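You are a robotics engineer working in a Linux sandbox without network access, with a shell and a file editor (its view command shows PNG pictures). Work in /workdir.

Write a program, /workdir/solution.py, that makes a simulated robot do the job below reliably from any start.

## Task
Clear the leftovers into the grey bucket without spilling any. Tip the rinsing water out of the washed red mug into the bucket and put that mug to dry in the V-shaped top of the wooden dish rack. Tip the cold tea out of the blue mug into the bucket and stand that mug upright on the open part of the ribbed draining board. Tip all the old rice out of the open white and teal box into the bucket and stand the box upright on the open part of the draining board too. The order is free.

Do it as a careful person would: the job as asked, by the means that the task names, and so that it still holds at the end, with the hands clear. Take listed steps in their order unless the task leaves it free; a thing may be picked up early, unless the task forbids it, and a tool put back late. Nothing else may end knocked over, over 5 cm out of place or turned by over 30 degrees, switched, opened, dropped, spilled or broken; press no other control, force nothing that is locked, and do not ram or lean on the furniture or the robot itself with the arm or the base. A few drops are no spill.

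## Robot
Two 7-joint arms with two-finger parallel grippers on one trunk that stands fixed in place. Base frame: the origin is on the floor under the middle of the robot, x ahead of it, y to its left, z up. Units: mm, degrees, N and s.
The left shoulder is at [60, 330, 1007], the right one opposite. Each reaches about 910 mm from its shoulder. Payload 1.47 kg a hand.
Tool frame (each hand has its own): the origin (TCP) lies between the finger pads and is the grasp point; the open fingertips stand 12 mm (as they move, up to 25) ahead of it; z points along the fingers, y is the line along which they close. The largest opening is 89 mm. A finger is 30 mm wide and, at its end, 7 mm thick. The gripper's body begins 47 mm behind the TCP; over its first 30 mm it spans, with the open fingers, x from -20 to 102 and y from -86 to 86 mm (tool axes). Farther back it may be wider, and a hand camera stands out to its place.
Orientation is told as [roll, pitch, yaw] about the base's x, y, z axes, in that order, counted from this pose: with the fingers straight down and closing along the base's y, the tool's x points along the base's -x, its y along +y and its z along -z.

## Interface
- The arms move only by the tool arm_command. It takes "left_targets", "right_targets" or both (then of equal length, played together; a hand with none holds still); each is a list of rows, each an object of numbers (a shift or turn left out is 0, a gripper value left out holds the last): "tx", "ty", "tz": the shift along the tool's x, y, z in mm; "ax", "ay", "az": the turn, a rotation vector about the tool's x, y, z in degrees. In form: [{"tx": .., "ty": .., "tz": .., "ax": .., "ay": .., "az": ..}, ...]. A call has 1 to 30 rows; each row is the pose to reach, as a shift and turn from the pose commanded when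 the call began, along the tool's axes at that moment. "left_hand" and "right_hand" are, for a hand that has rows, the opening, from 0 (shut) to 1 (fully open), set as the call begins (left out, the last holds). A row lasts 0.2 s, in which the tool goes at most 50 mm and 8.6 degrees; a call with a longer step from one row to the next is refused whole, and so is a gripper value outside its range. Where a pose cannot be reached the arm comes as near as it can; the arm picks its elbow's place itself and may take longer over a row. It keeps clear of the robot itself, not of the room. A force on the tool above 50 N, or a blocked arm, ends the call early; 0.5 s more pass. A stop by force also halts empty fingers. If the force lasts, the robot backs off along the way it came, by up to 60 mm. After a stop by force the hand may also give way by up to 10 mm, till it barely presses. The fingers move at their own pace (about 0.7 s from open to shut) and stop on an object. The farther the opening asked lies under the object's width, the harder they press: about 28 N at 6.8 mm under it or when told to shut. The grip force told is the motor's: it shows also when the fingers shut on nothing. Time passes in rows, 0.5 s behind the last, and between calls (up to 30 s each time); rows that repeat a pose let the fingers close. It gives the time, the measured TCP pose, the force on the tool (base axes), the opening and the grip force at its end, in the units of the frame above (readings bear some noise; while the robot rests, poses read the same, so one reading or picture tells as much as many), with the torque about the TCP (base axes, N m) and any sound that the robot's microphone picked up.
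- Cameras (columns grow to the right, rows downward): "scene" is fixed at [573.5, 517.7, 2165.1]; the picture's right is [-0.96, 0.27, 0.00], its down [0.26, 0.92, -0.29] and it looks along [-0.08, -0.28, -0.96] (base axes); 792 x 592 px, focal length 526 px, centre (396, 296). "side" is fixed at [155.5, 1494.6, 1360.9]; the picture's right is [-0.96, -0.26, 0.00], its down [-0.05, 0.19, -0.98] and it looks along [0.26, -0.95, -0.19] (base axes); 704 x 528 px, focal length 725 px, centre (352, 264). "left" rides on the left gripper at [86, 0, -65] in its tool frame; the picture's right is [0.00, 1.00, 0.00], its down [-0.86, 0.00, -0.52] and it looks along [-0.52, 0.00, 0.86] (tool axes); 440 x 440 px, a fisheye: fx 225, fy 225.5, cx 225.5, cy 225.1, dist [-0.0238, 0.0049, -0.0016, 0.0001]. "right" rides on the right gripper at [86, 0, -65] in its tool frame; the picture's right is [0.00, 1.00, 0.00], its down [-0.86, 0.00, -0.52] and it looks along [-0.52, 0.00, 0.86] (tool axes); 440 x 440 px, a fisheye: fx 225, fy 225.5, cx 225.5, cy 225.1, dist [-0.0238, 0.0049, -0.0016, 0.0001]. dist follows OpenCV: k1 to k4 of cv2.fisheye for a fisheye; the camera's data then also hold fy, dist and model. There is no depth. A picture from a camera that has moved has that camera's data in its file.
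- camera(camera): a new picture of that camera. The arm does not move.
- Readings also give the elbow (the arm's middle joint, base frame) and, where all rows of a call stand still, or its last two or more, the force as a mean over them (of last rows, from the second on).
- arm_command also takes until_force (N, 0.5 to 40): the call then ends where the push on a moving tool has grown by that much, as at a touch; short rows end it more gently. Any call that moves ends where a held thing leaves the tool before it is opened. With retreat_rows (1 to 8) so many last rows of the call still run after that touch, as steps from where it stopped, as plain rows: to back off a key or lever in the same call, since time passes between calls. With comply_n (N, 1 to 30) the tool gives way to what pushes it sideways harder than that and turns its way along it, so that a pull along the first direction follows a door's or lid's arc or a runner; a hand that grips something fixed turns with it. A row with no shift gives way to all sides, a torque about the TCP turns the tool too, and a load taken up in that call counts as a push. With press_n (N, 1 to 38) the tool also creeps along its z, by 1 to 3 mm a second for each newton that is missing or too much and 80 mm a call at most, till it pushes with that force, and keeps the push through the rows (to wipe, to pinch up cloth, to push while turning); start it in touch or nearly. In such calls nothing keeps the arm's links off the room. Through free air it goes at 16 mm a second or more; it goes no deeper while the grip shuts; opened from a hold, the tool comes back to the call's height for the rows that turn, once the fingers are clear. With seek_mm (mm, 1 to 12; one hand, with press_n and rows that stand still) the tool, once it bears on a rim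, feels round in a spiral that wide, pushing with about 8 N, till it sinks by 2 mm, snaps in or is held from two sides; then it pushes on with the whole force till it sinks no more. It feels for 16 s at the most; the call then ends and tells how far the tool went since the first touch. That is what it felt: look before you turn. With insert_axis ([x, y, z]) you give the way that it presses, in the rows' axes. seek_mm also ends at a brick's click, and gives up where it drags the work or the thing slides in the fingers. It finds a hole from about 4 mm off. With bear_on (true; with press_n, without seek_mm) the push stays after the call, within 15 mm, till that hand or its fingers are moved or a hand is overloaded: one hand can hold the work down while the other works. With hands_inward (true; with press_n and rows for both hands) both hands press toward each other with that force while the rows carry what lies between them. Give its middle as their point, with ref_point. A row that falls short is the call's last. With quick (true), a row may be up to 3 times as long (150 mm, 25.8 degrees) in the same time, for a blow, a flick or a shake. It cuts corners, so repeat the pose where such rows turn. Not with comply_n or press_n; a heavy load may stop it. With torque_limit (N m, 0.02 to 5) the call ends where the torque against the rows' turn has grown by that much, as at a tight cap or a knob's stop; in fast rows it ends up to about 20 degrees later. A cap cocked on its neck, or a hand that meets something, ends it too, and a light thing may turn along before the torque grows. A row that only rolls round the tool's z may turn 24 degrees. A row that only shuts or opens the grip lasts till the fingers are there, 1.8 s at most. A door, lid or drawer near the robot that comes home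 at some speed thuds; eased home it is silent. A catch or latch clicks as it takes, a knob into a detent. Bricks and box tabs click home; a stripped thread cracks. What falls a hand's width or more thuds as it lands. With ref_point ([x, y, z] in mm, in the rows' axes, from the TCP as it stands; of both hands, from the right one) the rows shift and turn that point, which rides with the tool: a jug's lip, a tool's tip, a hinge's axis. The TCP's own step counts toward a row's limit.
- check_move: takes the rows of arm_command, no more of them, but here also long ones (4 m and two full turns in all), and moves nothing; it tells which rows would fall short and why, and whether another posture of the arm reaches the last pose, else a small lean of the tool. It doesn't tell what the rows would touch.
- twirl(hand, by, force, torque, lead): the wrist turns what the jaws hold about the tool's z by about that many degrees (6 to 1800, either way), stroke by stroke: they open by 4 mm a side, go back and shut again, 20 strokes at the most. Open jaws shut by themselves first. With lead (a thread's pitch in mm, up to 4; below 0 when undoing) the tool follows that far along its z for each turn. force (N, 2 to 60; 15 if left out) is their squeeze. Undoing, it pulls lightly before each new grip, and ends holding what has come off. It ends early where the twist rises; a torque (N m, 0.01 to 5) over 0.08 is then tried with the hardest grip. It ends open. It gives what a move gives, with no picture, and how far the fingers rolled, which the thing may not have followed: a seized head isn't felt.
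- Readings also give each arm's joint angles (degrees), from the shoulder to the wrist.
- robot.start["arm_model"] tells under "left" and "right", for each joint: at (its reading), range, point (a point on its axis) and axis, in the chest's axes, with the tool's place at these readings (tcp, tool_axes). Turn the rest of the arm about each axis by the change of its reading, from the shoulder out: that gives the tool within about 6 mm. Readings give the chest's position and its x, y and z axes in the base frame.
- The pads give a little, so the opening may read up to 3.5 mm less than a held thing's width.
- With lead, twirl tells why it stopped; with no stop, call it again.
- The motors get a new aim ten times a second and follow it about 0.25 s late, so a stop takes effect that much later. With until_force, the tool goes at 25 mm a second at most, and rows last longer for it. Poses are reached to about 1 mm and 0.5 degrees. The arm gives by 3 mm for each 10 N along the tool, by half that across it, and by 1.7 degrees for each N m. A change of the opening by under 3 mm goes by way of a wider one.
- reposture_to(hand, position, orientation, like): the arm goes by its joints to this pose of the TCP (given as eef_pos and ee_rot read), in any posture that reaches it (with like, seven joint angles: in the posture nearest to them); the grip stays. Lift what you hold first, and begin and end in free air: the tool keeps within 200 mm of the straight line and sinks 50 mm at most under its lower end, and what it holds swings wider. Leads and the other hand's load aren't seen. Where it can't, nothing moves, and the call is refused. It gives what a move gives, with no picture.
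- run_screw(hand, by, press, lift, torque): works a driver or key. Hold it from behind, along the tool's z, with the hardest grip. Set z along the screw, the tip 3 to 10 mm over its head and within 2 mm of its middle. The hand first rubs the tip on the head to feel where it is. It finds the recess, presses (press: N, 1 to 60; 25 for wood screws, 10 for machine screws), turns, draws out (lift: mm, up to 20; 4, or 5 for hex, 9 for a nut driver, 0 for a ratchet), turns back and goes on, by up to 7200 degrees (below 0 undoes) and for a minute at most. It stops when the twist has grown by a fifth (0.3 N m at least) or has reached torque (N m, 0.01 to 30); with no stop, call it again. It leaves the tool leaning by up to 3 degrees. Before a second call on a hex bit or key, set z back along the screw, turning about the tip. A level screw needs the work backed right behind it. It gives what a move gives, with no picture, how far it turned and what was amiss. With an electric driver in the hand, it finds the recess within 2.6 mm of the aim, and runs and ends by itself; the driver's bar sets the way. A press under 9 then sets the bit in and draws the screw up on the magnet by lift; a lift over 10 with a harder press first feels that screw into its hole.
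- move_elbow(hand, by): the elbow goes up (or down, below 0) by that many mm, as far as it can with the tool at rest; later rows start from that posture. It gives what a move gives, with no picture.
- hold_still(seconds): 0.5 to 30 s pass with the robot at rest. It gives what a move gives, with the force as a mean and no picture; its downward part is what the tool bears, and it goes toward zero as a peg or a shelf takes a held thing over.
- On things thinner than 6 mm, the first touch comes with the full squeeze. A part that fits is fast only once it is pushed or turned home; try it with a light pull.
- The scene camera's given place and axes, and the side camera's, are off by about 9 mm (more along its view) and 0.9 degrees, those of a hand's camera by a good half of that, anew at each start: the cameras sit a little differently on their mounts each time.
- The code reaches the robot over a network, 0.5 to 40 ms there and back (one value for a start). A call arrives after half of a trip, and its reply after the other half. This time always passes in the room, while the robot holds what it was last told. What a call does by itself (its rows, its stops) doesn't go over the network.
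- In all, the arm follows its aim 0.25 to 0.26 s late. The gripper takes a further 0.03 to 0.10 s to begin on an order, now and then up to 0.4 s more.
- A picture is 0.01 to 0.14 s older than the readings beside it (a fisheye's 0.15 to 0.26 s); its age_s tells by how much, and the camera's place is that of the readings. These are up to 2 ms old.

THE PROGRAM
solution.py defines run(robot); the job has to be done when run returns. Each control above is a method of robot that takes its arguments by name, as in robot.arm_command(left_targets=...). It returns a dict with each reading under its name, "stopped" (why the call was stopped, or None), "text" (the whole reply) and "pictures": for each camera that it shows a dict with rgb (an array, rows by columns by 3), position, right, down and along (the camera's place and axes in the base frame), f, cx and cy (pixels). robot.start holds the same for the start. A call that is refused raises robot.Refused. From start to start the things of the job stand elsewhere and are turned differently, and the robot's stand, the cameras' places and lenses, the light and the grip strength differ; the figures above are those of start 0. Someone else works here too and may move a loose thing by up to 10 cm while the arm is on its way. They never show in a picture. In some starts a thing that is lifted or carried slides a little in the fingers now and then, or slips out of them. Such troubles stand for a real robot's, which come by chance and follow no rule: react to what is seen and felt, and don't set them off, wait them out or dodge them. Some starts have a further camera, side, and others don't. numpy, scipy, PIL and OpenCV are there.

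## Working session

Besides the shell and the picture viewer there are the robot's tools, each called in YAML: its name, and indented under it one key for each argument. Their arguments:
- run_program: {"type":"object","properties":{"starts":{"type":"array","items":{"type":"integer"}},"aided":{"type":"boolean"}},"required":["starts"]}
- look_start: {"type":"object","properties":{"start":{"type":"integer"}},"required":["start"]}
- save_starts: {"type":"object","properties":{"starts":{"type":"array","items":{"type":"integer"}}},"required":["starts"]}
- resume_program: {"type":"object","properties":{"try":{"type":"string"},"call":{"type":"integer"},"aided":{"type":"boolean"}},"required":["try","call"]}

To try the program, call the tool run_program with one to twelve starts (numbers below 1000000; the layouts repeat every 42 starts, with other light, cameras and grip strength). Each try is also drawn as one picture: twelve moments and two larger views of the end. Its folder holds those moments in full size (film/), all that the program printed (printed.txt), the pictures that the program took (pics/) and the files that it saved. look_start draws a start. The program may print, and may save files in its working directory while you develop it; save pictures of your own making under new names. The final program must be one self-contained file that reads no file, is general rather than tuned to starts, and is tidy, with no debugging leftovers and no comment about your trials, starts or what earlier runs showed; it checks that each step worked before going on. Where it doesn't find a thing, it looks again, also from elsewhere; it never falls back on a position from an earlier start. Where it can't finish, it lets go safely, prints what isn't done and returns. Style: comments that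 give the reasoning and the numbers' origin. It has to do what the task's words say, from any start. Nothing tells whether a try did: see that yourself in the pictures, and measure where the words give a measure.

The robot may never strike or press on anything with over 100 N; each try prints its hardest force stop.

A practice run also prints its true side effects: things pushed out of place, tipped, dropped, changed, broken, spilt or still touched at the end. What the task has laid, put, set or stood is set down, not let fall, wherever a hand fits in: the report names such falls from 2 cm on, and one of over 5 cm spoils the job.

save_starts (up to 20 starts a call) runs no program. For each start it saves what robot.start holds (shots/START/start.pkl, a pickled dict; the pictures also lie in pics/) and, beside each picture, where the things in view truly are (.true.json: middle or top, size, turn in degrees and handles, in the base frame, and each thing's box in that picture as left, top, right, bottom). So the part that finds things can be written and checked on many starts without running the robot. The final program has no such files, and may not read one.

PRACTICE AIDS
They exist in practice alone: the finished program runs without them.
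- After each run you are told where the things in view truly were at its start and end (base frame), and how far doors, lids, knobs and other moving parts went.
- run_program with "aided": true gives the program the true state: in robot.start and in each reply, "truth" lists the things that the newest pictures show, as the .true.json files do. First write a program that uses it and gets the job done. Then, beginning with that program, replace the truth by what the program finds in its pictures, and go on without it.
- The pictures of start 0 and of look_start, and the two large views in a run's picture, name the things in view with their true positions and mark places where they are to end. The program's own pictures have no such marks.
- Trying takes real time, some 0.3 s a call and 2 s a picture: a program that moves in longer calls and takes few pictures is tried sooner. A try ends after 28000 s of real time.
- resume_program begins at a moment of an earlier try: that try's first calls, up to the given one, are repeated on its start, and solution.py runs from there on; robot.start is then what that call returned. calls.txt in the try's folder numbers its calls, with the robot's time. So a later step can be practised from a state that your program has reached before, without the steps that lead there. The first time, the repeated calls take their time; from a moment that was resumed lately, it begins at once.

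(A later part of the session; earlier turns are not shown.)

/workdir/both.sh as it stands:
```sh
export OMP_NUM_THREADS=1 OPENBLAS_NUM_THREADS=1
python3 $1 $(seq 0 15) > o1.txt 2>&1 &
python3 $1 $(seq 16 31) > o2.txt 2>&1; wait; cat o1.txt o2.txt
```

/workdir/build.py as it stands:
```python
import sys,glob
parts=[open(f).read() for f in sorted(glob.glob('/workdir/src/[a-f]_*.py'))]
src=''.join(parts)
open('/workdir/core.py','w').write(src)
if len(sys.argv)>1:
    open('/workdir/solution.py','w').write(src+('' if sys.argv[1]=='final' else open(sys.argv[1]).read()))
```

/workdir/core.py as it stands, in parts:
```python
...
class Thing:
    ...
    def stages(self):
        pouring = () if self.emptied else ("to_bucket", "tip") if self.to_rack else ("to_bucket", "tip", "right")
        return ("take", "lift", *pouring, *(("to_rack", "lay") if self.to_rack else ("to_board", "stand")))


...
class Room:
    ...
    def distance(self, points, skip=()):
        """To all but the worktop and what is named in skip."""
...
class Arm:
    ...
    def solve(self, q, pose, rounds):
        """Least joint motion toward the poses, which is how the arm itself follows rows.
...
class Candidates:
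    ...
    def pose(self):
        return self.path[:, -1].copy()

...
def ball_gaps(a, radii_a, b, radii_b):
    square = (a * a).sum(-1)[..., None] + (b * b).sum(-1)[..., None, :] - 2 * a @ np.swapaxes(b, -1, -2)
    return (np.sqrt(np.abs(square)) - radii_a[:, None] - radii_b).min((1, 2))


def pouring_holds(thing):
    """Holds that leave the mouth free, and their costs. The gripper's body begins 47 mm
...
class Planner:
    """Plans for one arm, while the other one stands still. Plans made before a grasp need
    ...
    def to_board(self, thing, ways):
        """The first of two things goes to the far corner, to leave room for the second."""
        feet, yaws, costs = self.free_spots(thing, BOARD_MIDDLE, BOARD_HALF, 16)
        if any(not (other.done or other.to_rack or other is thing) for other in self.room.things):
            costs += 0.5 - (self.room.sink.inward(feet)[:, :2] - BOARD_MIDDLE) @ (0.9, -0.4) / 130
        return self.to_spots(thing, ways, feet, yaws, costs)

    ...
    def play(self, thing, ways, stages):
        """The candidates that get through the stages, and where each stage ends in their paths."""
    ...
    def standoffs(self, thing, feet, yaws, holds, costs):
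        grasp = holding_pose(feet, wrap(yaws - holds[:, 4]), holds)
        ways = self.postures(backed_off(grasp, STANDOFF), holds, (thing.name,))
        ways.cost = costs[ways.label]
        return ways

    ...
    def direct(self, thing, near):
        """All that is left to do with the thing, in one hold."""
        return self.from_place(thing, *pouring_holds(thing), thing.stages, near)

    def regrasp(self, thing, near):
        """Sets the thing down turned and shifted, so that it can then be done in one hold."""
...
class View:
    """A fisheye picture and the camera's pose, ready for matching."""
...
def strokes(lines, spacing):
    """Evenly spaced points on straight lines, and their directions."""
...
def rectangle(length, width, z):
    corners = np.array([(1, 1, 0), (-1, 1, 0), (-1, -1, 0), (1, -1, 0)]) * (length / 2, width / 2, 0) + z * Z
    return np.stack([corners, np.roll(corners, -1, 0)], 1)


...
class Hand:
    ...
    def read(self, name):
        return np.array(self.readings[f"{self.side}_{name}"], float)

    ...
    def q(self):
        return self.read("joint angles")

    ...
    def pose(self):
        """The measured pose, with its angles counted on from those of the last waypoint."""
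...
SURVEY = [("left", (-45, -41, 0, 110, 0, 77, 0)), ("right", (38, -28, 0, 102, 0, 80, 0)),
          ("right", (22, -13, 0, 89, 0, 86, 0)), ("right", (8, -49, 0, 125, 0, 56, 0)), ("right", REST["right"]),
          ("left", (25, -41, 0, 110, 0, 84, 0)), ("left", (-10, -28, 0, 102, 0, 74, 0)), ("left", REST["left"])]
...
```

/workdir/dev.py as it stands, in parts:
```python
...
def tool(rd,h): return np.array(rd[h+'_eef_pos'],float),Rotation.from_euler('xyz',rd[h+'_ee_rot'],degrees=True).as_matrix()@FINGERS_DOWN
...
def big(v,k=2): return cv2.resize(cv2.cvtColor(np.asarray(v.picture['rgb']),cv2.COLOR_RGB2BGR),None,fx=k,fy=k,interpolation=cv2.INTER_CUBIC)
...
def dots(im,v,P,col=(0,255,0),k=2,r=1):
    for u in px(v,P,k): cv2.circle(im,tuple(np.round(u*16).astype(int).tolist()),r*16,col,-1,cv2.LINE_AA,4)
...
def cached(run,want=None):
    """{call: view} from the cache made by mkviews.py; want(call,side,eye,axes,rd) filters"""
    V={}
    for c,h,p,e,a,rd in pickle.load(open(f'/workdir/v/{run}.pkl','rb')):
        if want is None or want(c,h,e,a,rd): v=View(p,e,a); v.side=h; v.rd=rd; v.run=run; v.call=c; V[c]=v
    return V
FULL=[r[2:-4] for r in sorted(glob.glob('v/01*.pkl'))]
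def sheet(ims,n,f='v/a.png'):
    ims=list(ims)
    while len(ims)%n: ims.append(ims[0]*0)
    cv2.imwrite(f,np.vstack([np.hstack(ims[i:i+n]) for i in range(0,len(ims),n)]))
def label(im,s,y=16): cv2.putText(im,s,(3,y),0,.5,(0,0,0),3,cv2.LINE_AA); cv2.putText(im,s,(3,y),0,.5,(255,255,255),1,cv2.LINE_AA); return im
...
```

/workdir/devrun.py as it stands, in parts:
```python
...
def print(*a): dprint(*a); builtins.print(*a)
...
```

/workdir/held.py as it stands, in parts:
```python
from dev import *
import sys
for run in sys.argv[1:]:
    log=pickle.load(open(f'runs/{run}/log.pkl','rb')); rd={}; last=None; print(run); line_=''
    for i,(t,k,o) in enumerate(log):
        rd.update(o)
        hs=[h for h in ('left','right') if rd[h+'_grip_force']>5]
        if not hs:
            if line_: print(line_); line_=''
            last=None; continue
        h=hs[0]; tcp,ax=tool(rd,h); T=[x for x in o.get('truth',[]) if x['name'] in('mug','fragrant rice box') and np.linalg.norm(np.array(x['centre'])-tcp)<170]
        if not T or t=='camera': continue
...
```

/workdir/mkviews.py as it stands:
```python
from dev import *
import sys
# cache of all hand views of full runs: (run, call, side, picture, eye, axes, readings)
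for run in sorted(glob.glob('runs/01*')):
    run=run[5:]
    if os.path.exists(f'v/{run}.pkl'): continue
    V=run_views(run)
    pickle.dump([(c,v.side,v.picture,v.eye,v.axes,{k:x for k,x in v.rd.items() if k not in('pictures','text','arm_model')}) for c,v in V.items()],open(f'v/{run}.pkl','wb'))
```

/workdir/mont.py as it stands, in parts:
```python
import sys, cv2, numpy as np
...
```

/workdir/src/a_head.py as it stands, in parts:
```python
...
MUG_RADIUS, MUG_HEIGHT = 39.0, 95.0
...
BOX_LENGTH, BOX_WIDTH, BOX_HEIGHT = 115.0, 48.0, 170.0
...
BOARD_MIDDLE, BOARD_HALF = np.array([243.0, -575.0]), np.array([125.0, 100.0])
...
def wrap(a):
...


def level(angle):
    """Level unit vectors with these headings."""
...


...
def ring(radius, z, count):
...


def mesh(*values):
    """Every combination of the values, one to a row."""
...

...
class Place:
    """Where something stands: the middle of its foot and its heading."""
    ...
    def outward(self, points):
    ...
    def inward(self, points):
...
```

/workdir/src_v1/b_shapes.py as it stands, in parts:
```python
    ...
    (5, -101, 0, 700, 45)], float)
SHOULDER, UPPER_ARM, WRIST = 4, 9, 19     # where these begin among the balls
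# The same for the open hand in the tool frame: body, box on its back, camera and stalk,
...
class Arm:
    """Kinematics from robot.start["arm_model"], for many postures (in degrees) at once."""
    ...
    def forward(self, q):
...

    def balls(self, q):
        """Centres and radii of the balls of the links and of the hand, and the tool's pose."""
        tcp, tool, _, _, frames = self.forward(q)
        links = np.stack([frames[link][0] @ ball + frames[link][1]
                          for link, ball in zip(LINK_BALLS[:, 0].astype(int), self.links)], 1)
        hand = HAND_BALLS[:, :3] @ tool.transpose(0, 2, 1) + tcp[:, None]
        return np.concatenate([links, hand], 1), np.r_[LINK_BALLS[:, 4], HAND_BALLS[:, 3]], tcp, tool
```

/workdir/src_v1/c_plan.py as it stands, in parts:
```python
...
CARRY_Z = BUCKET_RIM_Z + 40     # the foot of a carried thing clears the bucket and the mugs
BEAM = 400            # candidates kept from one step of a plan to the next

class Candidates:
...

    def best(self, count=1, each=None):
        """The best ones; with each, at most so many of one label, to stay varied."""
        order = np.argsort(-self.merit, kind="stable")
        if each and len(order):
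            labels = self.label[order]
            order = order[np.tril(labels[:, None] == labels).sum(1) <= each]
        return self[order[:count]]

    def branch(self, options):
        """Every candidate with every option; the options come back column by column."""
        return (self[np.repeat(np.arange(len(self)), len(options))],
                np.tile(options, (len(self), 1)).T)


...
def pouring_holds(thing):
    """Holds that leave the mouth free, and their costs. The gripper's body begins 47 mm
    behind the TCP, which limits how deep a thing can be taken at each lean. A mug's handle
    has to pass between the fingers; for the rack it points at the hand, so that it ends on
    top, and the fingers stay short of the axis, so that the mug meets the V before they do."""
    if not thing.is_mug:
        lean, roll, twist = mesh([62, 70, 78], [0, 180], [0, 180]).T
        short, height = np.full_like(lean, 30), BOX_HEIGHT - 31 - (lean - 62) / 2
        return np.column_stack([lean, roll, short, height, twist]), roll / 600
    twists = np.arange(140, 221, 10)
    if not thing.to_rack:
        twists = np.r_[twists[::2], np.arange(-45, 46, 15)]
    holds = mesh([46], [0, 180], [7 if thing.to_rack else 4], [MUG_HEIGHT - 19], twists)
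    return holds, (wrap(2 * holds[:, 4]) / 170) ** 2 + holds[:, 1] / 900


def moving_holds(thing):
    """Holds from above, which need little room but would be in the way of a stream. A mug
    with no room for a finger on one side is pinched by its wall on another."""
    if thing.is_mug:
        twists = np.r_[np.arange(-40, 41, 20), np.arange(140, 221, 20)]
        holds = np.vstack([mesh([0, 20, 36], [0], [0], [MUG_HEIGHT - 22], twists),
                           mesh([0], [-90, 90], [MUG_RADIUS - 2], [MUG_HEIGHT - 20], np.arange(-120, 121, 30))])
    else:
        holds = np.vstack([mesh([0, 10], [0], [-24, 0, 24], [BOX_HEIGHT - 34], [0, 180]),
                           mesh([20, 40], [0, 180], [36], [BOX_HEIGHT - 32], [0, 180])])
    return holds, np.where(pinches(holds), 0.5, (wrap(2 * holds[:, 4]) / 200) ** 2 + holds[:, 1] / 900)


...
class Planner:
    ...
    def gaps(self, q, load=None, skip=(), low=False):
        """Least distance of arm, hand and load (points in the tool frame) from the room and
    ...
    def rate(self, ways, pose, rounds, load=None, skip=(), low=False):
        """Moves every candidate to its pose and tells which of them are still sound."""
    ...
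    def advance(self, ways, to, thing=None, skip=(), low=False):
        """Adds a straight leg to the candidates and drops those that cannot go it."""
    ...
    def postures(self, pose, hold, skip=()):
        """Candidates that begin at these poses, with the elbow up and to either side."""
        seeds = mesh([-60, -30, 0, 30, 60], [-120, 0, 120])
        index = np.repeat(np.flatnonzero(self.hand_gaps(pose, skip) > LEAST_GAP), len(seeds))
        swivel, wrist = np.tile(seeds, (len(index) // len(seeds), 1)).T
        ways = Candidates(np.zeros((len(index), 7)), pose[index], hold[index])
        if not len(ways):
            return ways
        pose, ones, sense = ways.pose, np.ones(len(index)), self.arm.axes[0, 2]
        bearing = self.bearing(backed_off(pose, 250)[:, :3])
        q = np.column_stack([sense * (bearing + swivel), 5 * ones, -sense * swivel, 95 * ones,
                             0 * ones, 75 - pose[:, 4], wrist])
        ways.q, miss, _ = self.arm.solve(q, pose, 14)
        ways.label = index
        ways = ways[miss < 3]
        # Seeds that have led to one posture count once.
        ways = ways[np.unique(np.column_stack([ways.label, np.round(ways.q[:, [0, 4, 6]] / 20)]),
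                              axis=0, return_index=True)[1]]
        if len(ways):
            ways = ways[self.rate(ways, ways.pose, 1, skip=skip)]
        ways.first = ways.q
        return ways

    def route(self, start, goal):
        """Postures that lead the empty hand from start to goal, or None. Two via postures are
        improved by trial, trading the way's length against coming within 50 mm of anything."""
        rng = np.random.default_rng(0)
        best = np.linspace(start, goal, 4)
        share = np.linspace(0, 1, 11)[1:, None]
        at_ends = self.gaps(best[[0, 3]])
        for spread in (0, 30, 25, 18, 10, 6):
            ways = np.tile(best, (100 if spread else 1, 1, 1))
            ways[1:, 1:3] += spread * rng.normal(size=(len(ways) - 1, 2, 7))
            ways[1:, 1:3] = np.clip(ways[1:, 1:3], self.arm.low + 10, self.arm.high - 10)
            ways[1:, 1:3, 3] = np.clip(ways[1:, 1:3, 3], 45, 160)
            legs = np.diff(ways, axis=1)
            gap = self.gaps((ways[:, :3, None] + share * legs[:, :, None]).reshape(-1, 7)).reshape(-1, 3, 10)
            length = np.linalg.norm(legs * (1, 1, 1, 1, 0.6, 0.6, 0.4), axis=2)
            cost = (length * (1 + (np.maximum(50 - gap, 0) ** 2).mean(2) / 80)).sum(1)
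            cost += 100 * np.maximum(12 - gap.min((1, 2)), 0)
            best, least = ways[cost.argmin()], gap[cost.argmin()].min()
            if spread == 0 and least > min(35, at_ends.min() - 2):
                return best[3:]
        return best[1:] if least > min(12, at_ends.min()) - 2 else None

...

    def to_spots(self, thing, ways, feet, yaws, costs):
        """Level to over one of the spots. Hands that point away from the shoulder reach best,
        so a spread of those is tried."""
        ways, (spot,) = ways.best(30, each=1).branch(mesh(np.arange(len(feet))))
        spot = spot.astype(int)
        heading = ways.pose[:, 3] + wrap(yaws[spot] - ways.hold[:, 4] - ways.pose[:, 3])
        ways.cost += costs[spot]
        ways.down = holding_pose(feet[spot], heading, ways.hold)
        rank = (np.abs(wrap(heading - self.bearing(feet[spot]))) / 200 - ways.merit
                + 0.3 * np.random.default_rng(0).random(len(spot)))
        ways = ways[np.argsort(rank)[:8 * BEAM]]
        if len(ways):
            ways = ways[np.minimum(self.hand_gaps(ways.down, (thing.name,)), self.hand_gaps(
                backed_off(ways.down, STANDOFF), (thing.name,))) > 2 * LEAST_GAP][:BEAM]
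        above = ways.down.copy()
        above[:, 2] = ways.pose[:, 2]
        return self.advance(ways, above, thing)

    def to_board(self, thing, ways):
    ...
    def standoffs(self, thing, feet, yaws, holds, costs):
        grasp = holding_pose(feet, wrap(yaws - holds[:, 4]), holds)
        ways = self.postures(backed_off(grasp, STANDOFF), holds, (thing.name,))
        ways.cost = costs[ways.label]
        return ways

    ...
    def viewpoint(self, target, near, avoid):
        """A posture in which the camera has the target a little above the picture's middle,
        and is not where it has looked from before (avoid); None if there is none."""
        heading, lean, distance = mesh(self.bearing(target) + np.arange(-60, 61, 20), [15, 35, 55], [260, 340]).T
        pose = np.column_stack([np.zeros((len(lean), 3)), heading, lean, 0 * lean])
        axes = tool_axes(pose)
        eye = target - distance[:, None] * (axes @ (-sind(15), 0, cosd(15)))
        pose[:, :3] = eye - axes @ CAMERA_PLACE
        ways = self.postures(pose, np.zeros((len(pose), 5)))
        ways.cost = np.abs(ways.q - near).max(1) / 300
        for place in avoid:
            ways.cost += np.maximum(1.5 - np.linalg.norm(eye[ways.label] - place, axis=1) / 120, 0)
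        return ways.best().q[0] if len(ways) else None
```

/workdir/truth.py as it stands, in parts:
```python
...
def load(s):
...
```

View /workdir/v/a.png

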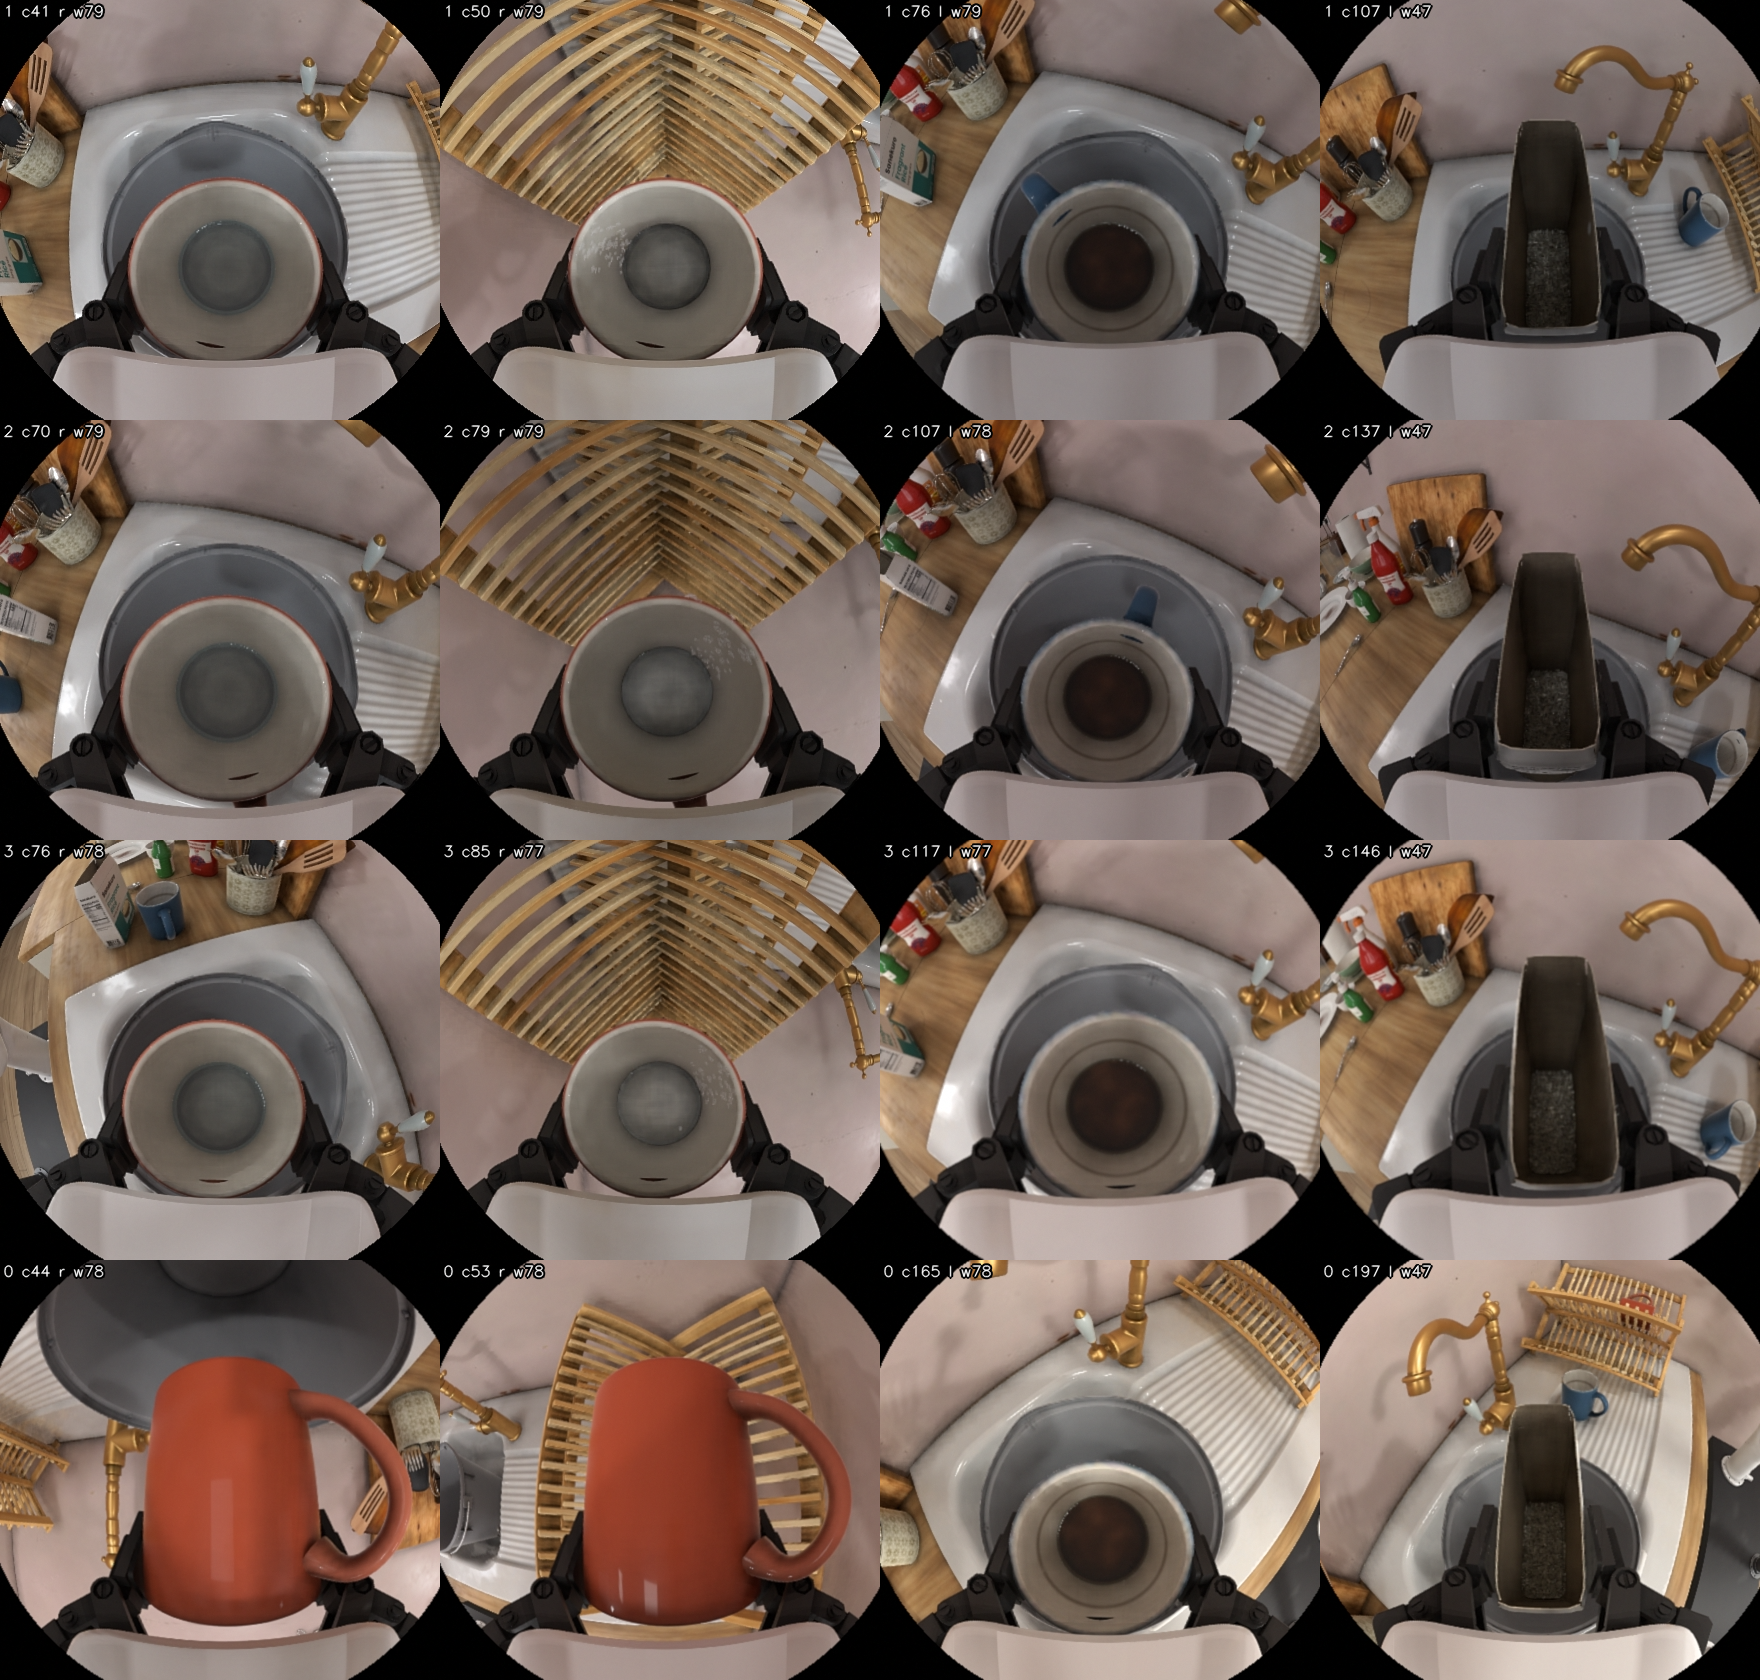

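```bash
cd /workdir; cat t1.py t3.py; cat hops.py | head -60; cat t5.py | head -60
```

```text
import sys,time
from truth import *
np.set_printoptions(precision=0,suppress=True,linewidth=200)
PARK={"left":np.array([[-35,-55,0,119,0,101,0.]]),"right":np.array([[10,-55,0,119,0,101,0.]])}
def placed(p,stage):
    d=p.stages[stage][1]; f=d[:3]+level(d[3])*p.hold[2]; return Place(f[0],f[1],d[3]+p.hold[4])
for s in map(int,sys.argv[1:]):
    st,room=load(s); arms={h:Arm(st,h) for h in PARK}
    out=f'{s:2d} K{room.sink.point[:2]}'; t0=time.time()
    PL={}
    for h,o in (('left','right'),('right','left')):
        c,r,tcp,_=arms[o].balls(PARK[o]); PL[h]=Planner(arms[h],room,(c[0],r),0.12)
    red,box,blue=room.things
    for step in range(7):
        todo=[red] if not red.done else [t for t in (blue,box) if not t.done]
        if not todo: break
        p=None
        for how in ('direct','regrasp'):
            for t in todo:
                if p is None:
                    p=getattr(PL[t.hand],how)(t,PARK[t.hand][0]); who=t
        if p is None:
            out+=f' | FAIL {todo[0].name}'; todo[0].done=True; todo[0].place=None; continue
        t=who
        if 'shift' in p.stages:
            t.place=placed(p,'stand'); out+=f' | re-{t.name[:3]} {p.merit:.2f} l{p.hold[0]:.0f} r{p.hold[1]:.0f}'
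        else:
            t.done=True; t.place=None if t.to_rack else placed(p,'stand'); out+=f' | {t.name[:3]} {p.merit:.2f} r{p.hold[1]:.0f} t{p.hold[4]:.0f}'
            if t.place: out+=f' {room.sink.inward(t.place.point)[:2]-BOARD_MIDDLE}'
    print(out,f'{time.time()-t0:.0f}s',flush=True)
import sys,time,core
from truth import *
np.set_printoptions(precision=1,suppress=True,linewidth=200)
PARK={"left":np.array([[-35,-55,0,119,0,101,0.]]),"right":np.array([[10,-55,0,119,0,101,0.]])}
def play(self,thing,ways,stages):
    ends=[0]; out=f'   n0={len(ways)}'
    for stage in stages:
        if len(ways): ways=getattr(self,stage)(thing,ways)
        ends.append(ways.path.shape[1]-1); out+=f' {stage}:{len(ways)}'+(f'({ways.margin.max():.2f})' if len(ways) else '')
    print(out); return ways,ends
Planner.play=play
for a in sys.argv[1:]:
    s,k=map(int,a.split(':'))
    st,room=load(s); arms={h:Arm(st,h) for h in PARK}; PL={}
    for h,o in (('left','right'),('right','left')):
        c,r,tcp,_=arms[o].balls(PARK[o]); PL[h]=Planner(arms[h],room,(c[0],r),0.12)
    t=room.things[k]
    if k: room.things[0].place=None; room.things[0].done=True
    print(s,t.name,room.sink.inward(t.place.point),t.place.yaw,'rack',room.sink.inward(room.rack.point),room.rack.yaw,'K',room.sink.point)
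    p=PL[t.hand].regrasp(t,PARK[t.hand][0])
from dev import *
import sys
A=[]
for run in (sys.argv[1:] or FULL):
    log=pickle.load(open(f'runs/{run}/log.pkl','rb')); rd={}; st=log[0][2]; arms={h:Arm(st,h) for h in('left','right')}
    for i,(t,k,o) in enumerate(log):
        before=dict(rd); rd.update(o)
        if t=='reposture_to':
            h=k['hand']; q=np.array(rd[h+'_joint angles']); like=np.array(k['like']); a=arms[h]; c,r,tcp,_=a.balls(np.array([q,like]))
            dev=np.linalg.norm(c[0]-c[1],axis=1).max(); w=c[1,22]-a.shoulder; t6=c[1,23]-a.shoulder; tc=tcp[1]-a.shoulder
            A.append((dev,np.hypot(*w[:2]),w[0],w[2],np.hypot(*tc[:2]),*like,*(q-like),*before[h+'_joint angles'],h=='left',start_of(run),i))
A=np.array(A); np.save('v/hops.npy',A)
from dev import *
import sys
for run in sys.argv[1:]:
    S=shots(run)
    mont([cv2.cvtColor(np.asarray(p['rgb']),cv2.COLOR_RGB2BGR) for h,p,rd in S],f'v/{run}.png',4,1.0,[f'{i} {h}' for i,(h,p,rd) in enumerate(S)])
    for h,p,rd in S:
        tcp,ax=tool(rd,h); print(h,(np.array(p['position'])-tcp)@ax, np.array([p[k] for k in ('right','down','along')])@ax*100, p.get('age_s'))
```

```bash
cd /workdir; python3 - <<'E'
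p='src/b_shapes.py'; s=open(p).read()
s=s.replace('''SHOULDER, UPPER_ARM, WRIST = 4, 9, 19     # where these begin among the balls''','''SHOULDER, UPPER_ARM, ELBOW, WRIST = 4, 9, 11, 19     # where these begin among the balls''')
s=s.replace('''    def balls(self, q):''','''    def droop(self, q):
        """By how many mm the elbow rises for each degree that the joints move while the tool
        stays. The arm likes its elbow high and gives up a posture with a droop of over 1.2."""
        tcp, _, pivots, axes, frames = self.forward(q)
        frame, shift = frames[2]
        rise = np.cross(axes, (frame @ self.links[ELBOW] + shift)[:, None] - pivots)[..., 2]
        jacobian = np.concatenate([np.cross(axes, tcp[:, None] - pivots) / 300, axes], 2)
        idle = np.linalg.svd(jacobian)[0][..., -1]
        return np.radians(np.abs((rise * idle)[:, :3].sum(1)))

    def balls(self, q):''')
open(p,'w').write(s)
E
python3 build.py devrun.py; cat > x1.py <<'E'
from dev import *
A=np.load('v/hops.npy'); st,_=load(0); arms={h:Arm(st,h) for h in('left','right')}
d=np.array([arms['left' if a[26] else 'right'].droop(a[None,5:12])[0] for a in A]); step=np.abs((A[:,5:12]-A[:,19:26])*(1,1,1,1,.7,.7,.35)).max(1)
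for lo,hi in zip([0,.4,.8,1,1.1,1.2,1.3,1.5,2],[.4,.8,1,1.1,1.2,1.3,1.5,2,9]):
    m=(d>=lo)&(d<hi)&(step<24); 
    if m.any(): print(lo,hi,m.sum(),np.percentile(A[m,0],[50,90,100]))
print([ (h,arms[h].droop(np.array([p],float)).round(2)[0]) for h,p in SURVEY])
E
python3 x1.py
```

```text
0 0.4 223 [ 3.   7.2 23.3]
0.4 0.8 19 [ 4.2 13.6 21.5]
0.8 1 10 [ 7.2 19.9 20. ]
1 1.1 8 [  4.9  40.6 106.3]
1.1 1.2 4 [ 2.7 10.2 13.2]
1.2 1.3 3 [ 7.3 13.1 14.6]
1.3 1.5 10 [ 3.6 22.7 51.4]
1.5 2 20 [ 12.  114.2 203.6]
2 9 3 [ 8.8 11.5 12.2]
[('left', np.float64(0.0)), ('right', np.float64(0.0)), ('right', np.float64(0.0)), ('right', np.float64(0.0)), ('right', np.float64(0.0)), ('left', np.float64(0.0)), ('left', np.float64(0.0)), ('left', np.float64(0.0))]
```

```bash
cd /workdir; python3 held.py 011_start11 011_start7 011_start0 | cut -c1-420; sed -n '/plan rice/,$p' runs/011_start11/dev.txt | cut -c1-200 | head -50
```

```text
011_start11
 r mug c38 [16. 26. 27.] w7.5 f28
 r mug c61 [-29.   0.  10.] w77.8 f28
 l mug c101 [-31.   0.  12.] w78.1 f28
 l box c145 [-38.  -0.  43.] w45.8 f26 |c146 [-47   1   5] t0 w41 z1176 |c147 [-56 -20 -44] t39 w41 z1186
011_start7
 r mug c40 [ 9.  7. 30.] w78.5 f28
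 r mug c64 [-29.  -2.  13.] w78.9 f27 |c72 [15 -1 19] t88 w79 z1117 |c78 [19 -2 22] t54 w79 z1142
 l mug c99 [-31.  -0.  10.] w77.8 f28 |c113 [-4  0  6] t4 w78 z1113
 l box c132 [-35.   1.  50.] w46.5 f27 |c143 [-2 -1  4] t78 w46 z1107 |c144 [-1  0  9] t39 w46 z1162
011_start0
 r mug c40 [32. 11. 10.] w79.1 f28 |c42 [1 3 4] t1 w78 z1118
 l mug c161 [-30.  -0.  11.] w77.8 f28
 l box c193 [-35.   0.  49.] w47.0 f27 |c194 [-6  0  2] t1 w47 z1182 |c195 [-11   1   6] t1 w47 z1180
123 t275 plan rice box [ 70.   0.  30. 135.   0.] 0.13 ['take', 'lift', 'to_bucket', 'tip', 'right', 'to_board', 'stand']
130 t292 find rice box (251.9,523.2,0.0) 0.32
The rice box is not where it was.
136 t301 find rice box (276.4,613.2,18.6) 0.45
136 t301 plan rice box [ 70.   0.  30. 135.   0.] 0.13 ['take', 'lift', 'to_bucket', 'tip', 'right', 'to_board', 'stand']
142 t312 find rice box (276.9,610.7,17.4) 0.49
146 t324 stage lift 41.2 88.5
  [moved] 147 bucket [520. 145. 869.] -3.0 0 -> [532.  92. 888.] 1.0 13 L [472.4, 171.1, 1185.8] R [257.9, -294.8, 1219.3]
147 t330 stage to_bucket 41.4 88.5
149 t331 bucket (540.6,81.8,0.0) 0.07
  [moved] 150 bucket [532.  92. 888.] 1.0 13 -> [525. 126. 869.] 0.0 0 L [475.1, 162.2, 1171.1] R [258.3, -294.9, 1219.1]
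  [moved] 150 fragrant rice box [ 449.  205. 1099.] -17.0 39 -> [348. 426. 997.] 31.0 30 L [475.1, 162.2, 1171.1] R [258.3, -294.9, 1219.1]
  [stopped] 150 arm_command stopped in row 4 (left hand): the held thing left the tool; the commanded pose is now the measured one
Stopped with the rice box: stopped in row 4 (left hand): the held thing left the tool; the commanded pose is now the measured one
  [moved] 151 fragrant rice box [348. 426. 997.] 31.0 30 -> [316. 485. 931.] 28.0 93 L [475.2, 162.2, 1171.1] R [258.3, -295.0, 1219.1]
158 t345 find rice box (599.6,348.5,32.2) 0.38
158 t345 plan rice box [ 62.   0.  30. 139.   0.] 0.20 ['take', 'lift', 'to_bucket', 'tip', 'right', 'to_board', 'stand']
162 t351 find rice box (661.9,444.0,35.4) 0.35
The rice box is not where it was.
165 t355 find rice box (690.4,554.0,49.0) 0.38
No way to take the rice box was found.
168 t388 find rice box (728.6,542.2,35.4) 0.37
No way to take the rice box was found.
171 t420 find rice box (701.6,564.5,51.0) 0.36
The red mug is emptied and in its place.
The blue mug is emptied and in its place.
The rice box is not emptied.
```

```bash
cd /workdir; python3 - <<'E'
p='src/c_plan.py'; s=open(p).read()
a=s.index("    if not thing.is_mug:\n        lean, roll, twist"); b=s.index("def moving_holds")
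s=s[:a]+'''    if not thing.is_mug:
        holds = np.array([(lean, 0, 30, height, twist) for lean, height in ((62, 133), (70, 122), (78, 108))
                          for twist in (0, 180)], float)
        return holds, (holds[:, 3] - 108) / 100
    twists = np.arange(140, 221, 10)
    if not thing.to_rack:
        twists = np.r_[twists[::2], np.arange(-45, 46, 15)]
    holds = mesh([46], [0], [7 if thing.to_rack else 4], [MUG_HEIGHT - 19], twists)
    return holds, (wrap(2 * holds[:, 4]) / 170) ** 2


'''+s[b:]
s=s.replace("mesh([20, 40], [0, 180], [36], [BOX_HEIGHT - 32], [0, 180])","mesh([20, 40], [0], [36], [BOX_HEIGHT - 32], [0, 180])")
s=s.replace("(wrap(2 * holds[:, 4]) / 200) ** 2 + holds[:, 1] / 900)","(wrap(2 * holds[:, 4]) / 200) ** 2)")
s=s.replace("ways = ways[self.rate(ways, ways.pose, 1, skip=skip)]","ways = ways[self.rate(ways, ways.pose, 1, skip=skip) & (self.arm.droop(ways.q) < MOST_DROOP)]")
s=s.replace("BEAM = 400 ","MOST_DROOP = 1.0      # see Arm.droop\nBEAM = 400 ")
a=s.index("            gap = self.gaps((ways[:, :3, None]"); b=s.index("        return best[1:] if least")
s=s[:a]+'''            passed = (ways[:, :3, None] + share * legs[:, :, None]).reshape(-1, 7)
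            gap, droop = self.gaps(passed).reshape(-1, 3, 10), self.arm.droop(passed).reshape(-1, 3, 10)
            length = np.linalg.norm(legs * (1, 1, 1, 1, 0.6, 0.6, 0.4), axis=2)
            cost = (length * (1 + (np.maximum(50 - gap, 0) ** 2 / 80 + 3 * (droop > MOST_DROOP)).mean(2))).sum(1)
            cost += 100 * np.maximum(12 - gap.min((1, 2)), 0)
            best, least = ways[cost.argmin()], gap[cost.argmin()].min()
            if spread == 0 and least > min(35, at_ends.min() - 2) and droop.max() < MOST_DROOP:
                return best[3:]
'''+s[b:]
s=s.replace('''and is not where it has looked from before (avoid); None if there is none."""''','''and is not where it has looked from before (avoid); None if there is none. A slanting
        view shows the walls as well as the mouth, and a folded arm cannot move on freely."""''')
s=s.replace("[15, 35, 55], [260, 340]).T","[25, 45, 65], [260, 340]).T")
s=s.replace("ways.cost = np.abs(ways.q - near).max(1) / 300\n","ways.cost = (np.abs(ways.q - near).max(1) / 300 + np.maximum(ways.q[:, 3] - 130, 0) / 30\n                     + np.maximum(45 - lean[ways.label], 0) / 60)\n")
open(p,'w').write(s)
E
python3 build.py devrun.py; sed -i 's/ r{p.hold\[1\]:.0f} t{p.hold\[4\]:.0f}/ l{p.hold[0]:.0f} t{p.hold[4]:.0f}/; s/^            if t.place: out+=.*$//' t1.py; time bash both.sh t1.py
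```

```text
 0 K[352. 460.] | re-red -0.84 l20 r0 | red -0.08 l46 t180 | blu 0.40 l46 t180 | ric 0.01 l62 t180 28s
 1 K[252. 360.] | red -0.12 l46 t170 | blu -0.21 l46 t220 | re-ric -0.01 l0 r0 | ric -0.06 l62 t0 23s
 2 K[302. 360.] | re-red -0.50 l0 r0 | red -0.07 l46 t180 | blu 0.04 l46 t15 | ric -0.70 l70 t180 19s
 3 K[252. 360.] | re-red -0.47 l20 r0 | red -0.07 l46 t180 | blu 0.27 l46 t180 | ric -0.24 l62 t180 28s
 4 K[252. 460.] | re-red -0.76 l0 r0 | red -0.08 l46 t180 | blu 0.36 l46 t15 | ric -0.06 l70 t180 26s
 5 K[352. 460.] | re-red -1.29 l20 r0 | red -0.09 l46 t180 | blu 0.28 l46 t30 | ric 0.02 l78 t180 23s
 6 K[302. 410.] | re-red -0.59 l0 r0 | red -0.06 l46 t180 | blu 0.32 l46 t15 | ric -0.02 l78 t0 25s
 7 K[302. 410.] | FAIL red mug | blu 0.04 l46 t160 | ric -0.37 l70 t0 13s
 8 K[302. 410.] | re-red -0.43 l20 r0 | red -0.07 l46 t180 | blu 0.36 l46 t200 | ric -0.28 l62 t180 28s
 9 K[252. 460.] | red -0.19 l46 t210 | ric -0.26 l62 t180 | blu 0.41 l46 t180 10s
10 K[302. 410.] | re-red -0.82 l0 r0 | red -0.08 l46 t180 | blu 0.40 l46 t180 | ric -0.20 l70 t180 25s
11 K[252. 410.] | re-red -1.23 l0 r-90 | red -0.11 l46 t180 | blu 0.41 l46 t180 | ric -0.45 l70 t0 23s
12 K[302. 410.] | re-red -1.23 l0 r0 | red -0.14 l46 t180 | blu -0.02 l46 t15 | re-ric -0.14 l10 r0 | ric -0.00 l62 t180 44s
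13 K[302. 410.] | re-red -0.56 l0 r0 | red -0.07 l46 t180 | blu 0.28 l46 t30 | ric -0.01 l62 t180 28s
14 K[302. 410.] | re-red -0.71 l20 r0 | red -0.23 l46 t180 | blu 0.05 l46 t180 | FAIL rice box 34s
15 K[252. 460.] | red -0.33 l46 t220 | blu 0.40 l46 t180 | re-ric -0.25 l10 r0 | ric -0.02 l62 t0 24s
16 K[252. 410.] | red -0.13 l46 t180 | blu 0.27 l46 t-15 | ric -0.26 l70 t0 8s
17 K[302. 460.] | re-red -0.51 l20 r0 | red -0.08 l46 t180 | blu 0.41 l46 t0 | re-ric -0.46 l10 r0 | ric 0.11 l78 t180 43s
18 K[252. 460.] | re-red -0.61 l36 r0 | red -0.08 l46 t180 | blu 0.19 l46 t160 | ric 0.02 l78 t0 35s
19 K[352. 460.] | red -0.14 l46 t160 | blu 0.37 l46 t-15 | ric 0.05 l78 t0 10s
20 K[252. 410.] | re-red -0.74 l0 r0 | red -0.09 l46 t180 | blu 0.30 l46 t15 | ric -0.39 l78 t180 23s
21 K[302. 460.] | red -0.05 l46 t180 | blu -0.34 l46 t160 | ric -0.06 l62 t0 5s
22 K[252. 410.] | re-red -0.53 l0 r0 | red -0.07 l46 t180 | blu 0.04 l46 t140 | ric -0.45 l62 t180 24s
23 K[252. 460.] | re-red -1.12 l0 r0 | red -0.09 l46 t180 | blu 0.39 l46 t180 | ric -0.01 l78 t0 23s
24 K[252. 410.] | red -0.13 l46 t200 | blu 0.40 l46 t180 | ric -0.01 l62 t180 6s
25 K[302. 360.] | red -0.06 l46 t180 | blu 0.09 l46 t220 | ric -0.41 l70 t180 6s
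26 K[352. 410.] | re-red -0.56 l0 r0 | red -0.08 l46 t180 | blu 0.17 l46 t200 | ric -0.18 l78 t0 22s
27 K[302. 460.] | re-red -0.52 l0 r0 | red -0.07 l46 t180 | blu 0.38 l46 t180 | ric -0.24 l62 t0 27s
28 K[252. 460.] | red -0.09 l46 t190 | ric -0.43 l62 t180 | blu 0.20 l46 t180 8s
29 K[302. 411.] | re-red -0.57 l0 r0 | red -0.07 l46 t180 | blu -0.23 l46 t180 | ric -0.17 l78 t0 22s
30 K[302. 460.] | re-red -0.59 l0 r0 | red -0.08 l46 t180 | blu -0.01 l46 t180 | ric -0.14 l62 t0 25s
31 K[352. 460.] | re-red -0.56 l0 r0 | red -0.07 l46 t180 | blu 0.36 l46 t200 | ric -0.00 l62 t0 23s
real	6m42.827s
user	11m22.018s
sys	0m23.595s
```

```bash
cd /workdir; export OMP_NUM_THREADS=1 OPENBLAS_NUM_THREADS=1; python3 t3.py 7:0 14:1; sed -i 's/^MOST_DROOP = 1.0/MOST_DROOP = 9.0/' core.py; python3 t3.py 7:0 14:1; python3 build.py devrun.py
```

```text
7 red mug [ 327.7 -552.9    0. ] -64.0 rack [ 328. -817.    0.] -2.7 K [302. 410. 904.]
   n0=557 take:190(1.00) lift:144(0.82) to_bucket:196(0.82) tip:31(0.47) to_rack:85(0.47) lay:85(0.22)
   n0=191 take:104(1.00) hoist:172(0.56) shift:0 stand:0
14 rice box [139.  98.   0.] -91.0 rack [ 319. -871.    0.] -1.7 K [302. 410. 904.]
   n0=1291 take:553(1.00) lift:400(1.00) to_bucket:400(0.38) tip:200(0.38) right:200(0.34) to_board:0 stand:0
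7 red mug [ 327.7 -552.9    0. ] -64.0 rack [ 328. -817.    0.] -2.7 K [302. 410. 904.]
   n0=683 take:191(1.00) lift:145(0.82) to_bucket:196(0.82) tip:49(0.66) to_rack:35(0.54) lay:35(0.22)
   n0=193 take:104(1.00) hoist:172(0.56) shift:23(0.55) stand:11(0.37)
14 rice box [139.  98.   0.] -91.0 rack [ 319. -871.    0.] -1.7 K [302. 410. 904.]
   n0=1740 take:580(1.00) lift:400(1.00) to_bucket:400(0.38) tip:200(0.38) right:200(0.34) to_board:0 stand:0
```

```bash
cd /workdir; python3 - <<'E'
p='src/c_plan.py'; s=open(p).read()
a=s.index("    def best(self, count=1"); b=s.index("    def branch(")
s=s[:a]+'''    def best(self, count=1, each=None):
        """The best ones. With each, they stay varied: at most so many have one label, and
        the holds take turns."""
        def rank(kinds):
            return np.tril(kinds[:, None] == kinds).sum(1)
        order = np.argsort(-self.merit, kind="stable")
        if each and len(order):
            order = order[rank(self.label[order]) <= each]
            holds = np.unique(self.hold[order], axis=0, return_inverse=True)[1].ravel()
            order = order[np.argsort(rank(holds), kind="stable")]
        return self[order[:count]]

'''+s[b:]
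s=s.replace("ways = ways[self.rate(ways, ways.pose, 1, skip=skip) & (self.arm.droop(ways.q) < MOST_DROOP)]","ways = ways[self.rate(ways, ways.pose, 1, skip=skip)]\n            ways.cost += 0.6 * (self.arm.droop(ways.q) > MOST_DROOP)")
s=s.replace("ways.cost = costs[ways.label]","ways.cost += costs[ways.label]").replace("ways.cost = (np.abs(ways.q - near).max(1) / 300 + np.maximum(ways.q[:, 3] - 130, 0) / 30\n","ways.cost += (np.abs(ways.q - near).max(1) / 300 + np.maximum(ways.q[:, 3] - 130, 0) / 30\n ")
open(p,'w').write(s)
E
python3 build.py devrun.py; export OMP_NUM_THREADS=1 OPENBLAS_NUM_THREADS=1; python3 t3.py 7:0 14:1; (bash both.sh t1.py > t1.out 2>&1 &) ; sleep 1
```

```text
7 red mug [ 327.7 -552.9    0. ] -64.0 rack [ 328. -817.    0.] -2.7 K [302. 410. 904.]
   n0=683 take:191(1.00) lift:145(0.82) to_bucket:196(0.82) tip:31(0.47) to_rack:85(0.47) lay:85(0.22)
   n0=193 take:104(1.00) hoist:172(0.56) shift:7(0.17) stand:0
14 rice box [139.  98.   0.] -91.0 rack [ 319. -871.    0.] -1.7 K [302. 410. 904.]
   n0=1740 take:580(1.00) lift:400(1.00) to_bucket:400(0.38) tip:200(0.38) right:183(0.34) to_board:0 stand:0
```

```bash
cd /workdir; pkill -f t1.py; cat > x2.py <<'E'
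import sys,time,core
from truth import *
np.set_printoptions(precision=2,suppress=True,linewidth=200)
PARK={"left":np.array([[-35,-55,0,119,0,101,0.]]),"right":np.array([[10,-55,0,119,0,101,0.]])}
st,room=load(14); arms={h:Arm(st,h) for h in PARK}; c,r,tcp,_=arms['right'].balls(PARK['right']); P=Planner(arms['left'],room,(c[0],r),0.12)
red,box,blue=room.things; red.place=None; red.done=True
old=Planner.advance
def adv(self,ways,to,*a,**k):
    o=old(self,ways,to,*a,**k)
    if hasattr(ways,'down'): print('adv',len(ways),np.unique(ways.hold[:,0],return_counts=True),'->',len(o),np.unique(o.hold[:,0],return_counts=True), o.margin.max() if len(o) else None)
    return o
Planner.advance=adv
print(blue.place,box.place,room.bucket,room.sink.inward(room.bucket.point))
p=P.regrasp(box,PARK['left'][0]); print(p)
blue.done=True; blue.place=Place(*room.sink.outward([*(BOARD_MIDDLE+(80,-50)),0])[:2],90)
p=P.regrasp(box,PARK['left'][0]); print(p and p.merit)
p=P.direct(box,PARK['left'][0]); print(p and p.merit)
E
python3 x2.py
```

```text
Place(x=np.float64(311.555062389732), y=np.float64(507.1697903632977), yaw=-107.0, z=904.0) Place(x=441.0, y=508.0, yaw=-91.0, z=904.0) Place(x=595.0, y=143.0, yaw=0.0, z=904.0) [ 293. -267.    0.]
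adv 400 (array([62., 70., 78.]), array([164, 153,  83])) -> 0 (array([], dtype=float64), array([], dtype=int64)) None
None
adv 400 (array([62., 70., 78.]), array([121, 131, 148])) -> 0 (array([], dtype=float64), array([], dtype=int64)) None
None
adv 400 (array([62., 70., 78.]), array([ 74, 218, 108])) -> 0 (array([], dtype=float64), array([], dtype=int64)) None
None
```

```bash
cd /workdir; cat >> x2.py <<'E'
Planner.advance=old
ways=P.standoffs(box,box.place.point,box.place.yaw,*pouring_holds(box)); ways,_=P.play(box,ways,box.stages[:-2]); print(len(ways),ways.margin.max()); b=ways.best(); print(b.pose,b.q,b.hold,room.sink.inward(b.pose[:,:3]))
oldr=Planner.rate
def rate(self,ways,pose,rounds,load=None,skip=(),low=False):
    ok=oldr(self,ways,pose,rounds,load,skip,low); q,miss,fr=self.arm.solve(ways.q,pose,0); c,r,tcp,tool=self.arm.balls(q); L=load@tool.transpose(0,2,1)+tcp[:,None]
    bad=~ok
    print(len(ok),ok.sum(),'miss',(miss[bad]>3).sum(),'free',(fr[bad]<.076).sum(),'lim',(np.minimum(q-self.arm.low,self.arm.high-q).min(1)[bad]<5.6).sum(),'gap',(self.gaps(q,load,skip,low)[bad]<8.4).sum(),'load',(room.distance(L,skip).min(1)[bad]<11.4).sum(),'other',(ball_gaps(c,r,*self.other)[bad]<44).sum())
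    return ok
Planner.rate=rate
P.to_board(box,ways)
E
sed -i 's/^p=P.regrasp.*//; s/^p=P.direct.*//' x2.py; python3 x2.py
```

```text
Place(x=np.float64(311.555062389732), y=np.float64(507.1697903632977), yaw=-107.0, z=904.0) Place(x=441.0, y=508.0, yaw=-91.0, z=904.0) Place(x=595.0, y=143.0, yaw=0.0, z=904.0) [ 293. -267.    0.]
11 0.3378558709395839
[[ 569.22  127.66 1145.     30.74   78.      0.  ]] [[-16.94  -6.83  57.82 119.04 -81.31  65.8  112.49]] [[ 78.   0.  30. 108. 180.]] [[ 267.22 -282.34  241.  ]]
400 0 miss 0 free 0 lim 0 gap 400 load 400 other 0
```

```bash
cd /workdir; python3 - <<'E'
p='src/c_plan.py'; s=open(p).read()
old='''        above = ways.down.copy()
        above[:, 2] = ways.pose[:, 2]
        return self.advance(ways, above, thing)
'''
assert s.count(old)==2
s=s.replace(old,"        return self.across(thing, ways)\n")
s=s.replace('''    def to_spots(self''','''    def across(self, thing, ways):
        """Level to above ways.down, if need be after drawing back from the tap."""
        ways, (back,) = ways.branch(mesh([0, 70]))
        ways.cost += back / 700
        pose = ways.pose
        pose[:, :3] -= back[:, None] * level(self.room.sink.yaw)
        ways = self.advance(ways, pose, thing)
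        return self.advance(ways, np.column_stack([ways.down[:, :2], ways.pose[:, 2], ways.down[:, 3:]]), thing)

    def to_spots(self''')
open(p,'w').write(s)
E
python3 build.py devrun.py; export OMP_NUM_THREADS=1 OPENBLAS_NUM_THREADS=1; python3 t3.py 7:0 14:1; (bash both.sh t1.py > t1.out 2>&1 &) ; sleep 1
```

```text
7 red mug [ 327.7 -552.9    0. ] -64.0 rack [ 328. -817.    0.] -2.7 K [302. 410. 904.]
   n0=683 take:191(1.00) lift:145(0.82) to_bucket:196(0.82) tip:31(0.47) to_rack:85(0.47) lay:85(0.22)
   n0=193 take:104(1.00) hoist:172(0.56) shift:10(0.17) stand:0
14 rice box [139.  98.   0.] -91.0 rack [ 319. -871.    0.] -1.7 K [302. 410. 904.]
   n0=1740 take:580(1.00) lift:400(1.00) to_bucket:400(0.38) tip:200(0.38) right:183(0.34) to_board:118(0.34) stand:98(0.34)
   n0=105 take:64(1.00) hoist:128(1.00) shift:436(0.67) stand:403(0.67)
```

```bash
cd /workdir; cat > hb.py <<'E'
from dev import *
def held_views(runs=None):
    for run in runs or FULL:
        for c,v in cached(run,lambda c,h,e,a,rd: rd[h+'_grip_force']>5).items():
            tcp,ax=tool(v.rd,v.side); T=[x for x in v.rd['truth'] if x['name'] in('mug','fragrant rice box') and np.linalg.norm(np.array(x['centre'])-tcp)<170]
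            if not T: continue
            x=T[0]; w=View(v.picture,v.eye,v.axes,whole=True); w.tcp,w.ax,w.t,w.run,w.call,w.side,w.rd=tcp,ax,x,run,c,v.side,v.rd
            yield w
if __name__=='__main__':
    ims=[]
    for v in held_views(FULL[:3]+FULL[5:7]):
        x=v.t
        if x['tilt']>5: continue
        if x['name']=='mug':
            c=np.array(x['centre'])-19*level(x['yaw'])-47.5*Z; im=big(v,2)
            for r,z in ((39,95),(35.5,95),(33,10)): dots(im,v,c+ring(r,z,24))
        else:
            p=Place(*x['centre'][:2],x['yaw'],x['centre'][2]-85); im=big(v,2)
            for L in (rectangle(102,34,171),rectangle(110,43,3)): dots(im,v,p.outward(strokes(L,8)[0]))
        ims.append(label(im[260:840,160:740],f"{v.run} {v.call}"))
    sheet(ims[:9],3)
E
python3 hb.py
```

```text
(no output)
```

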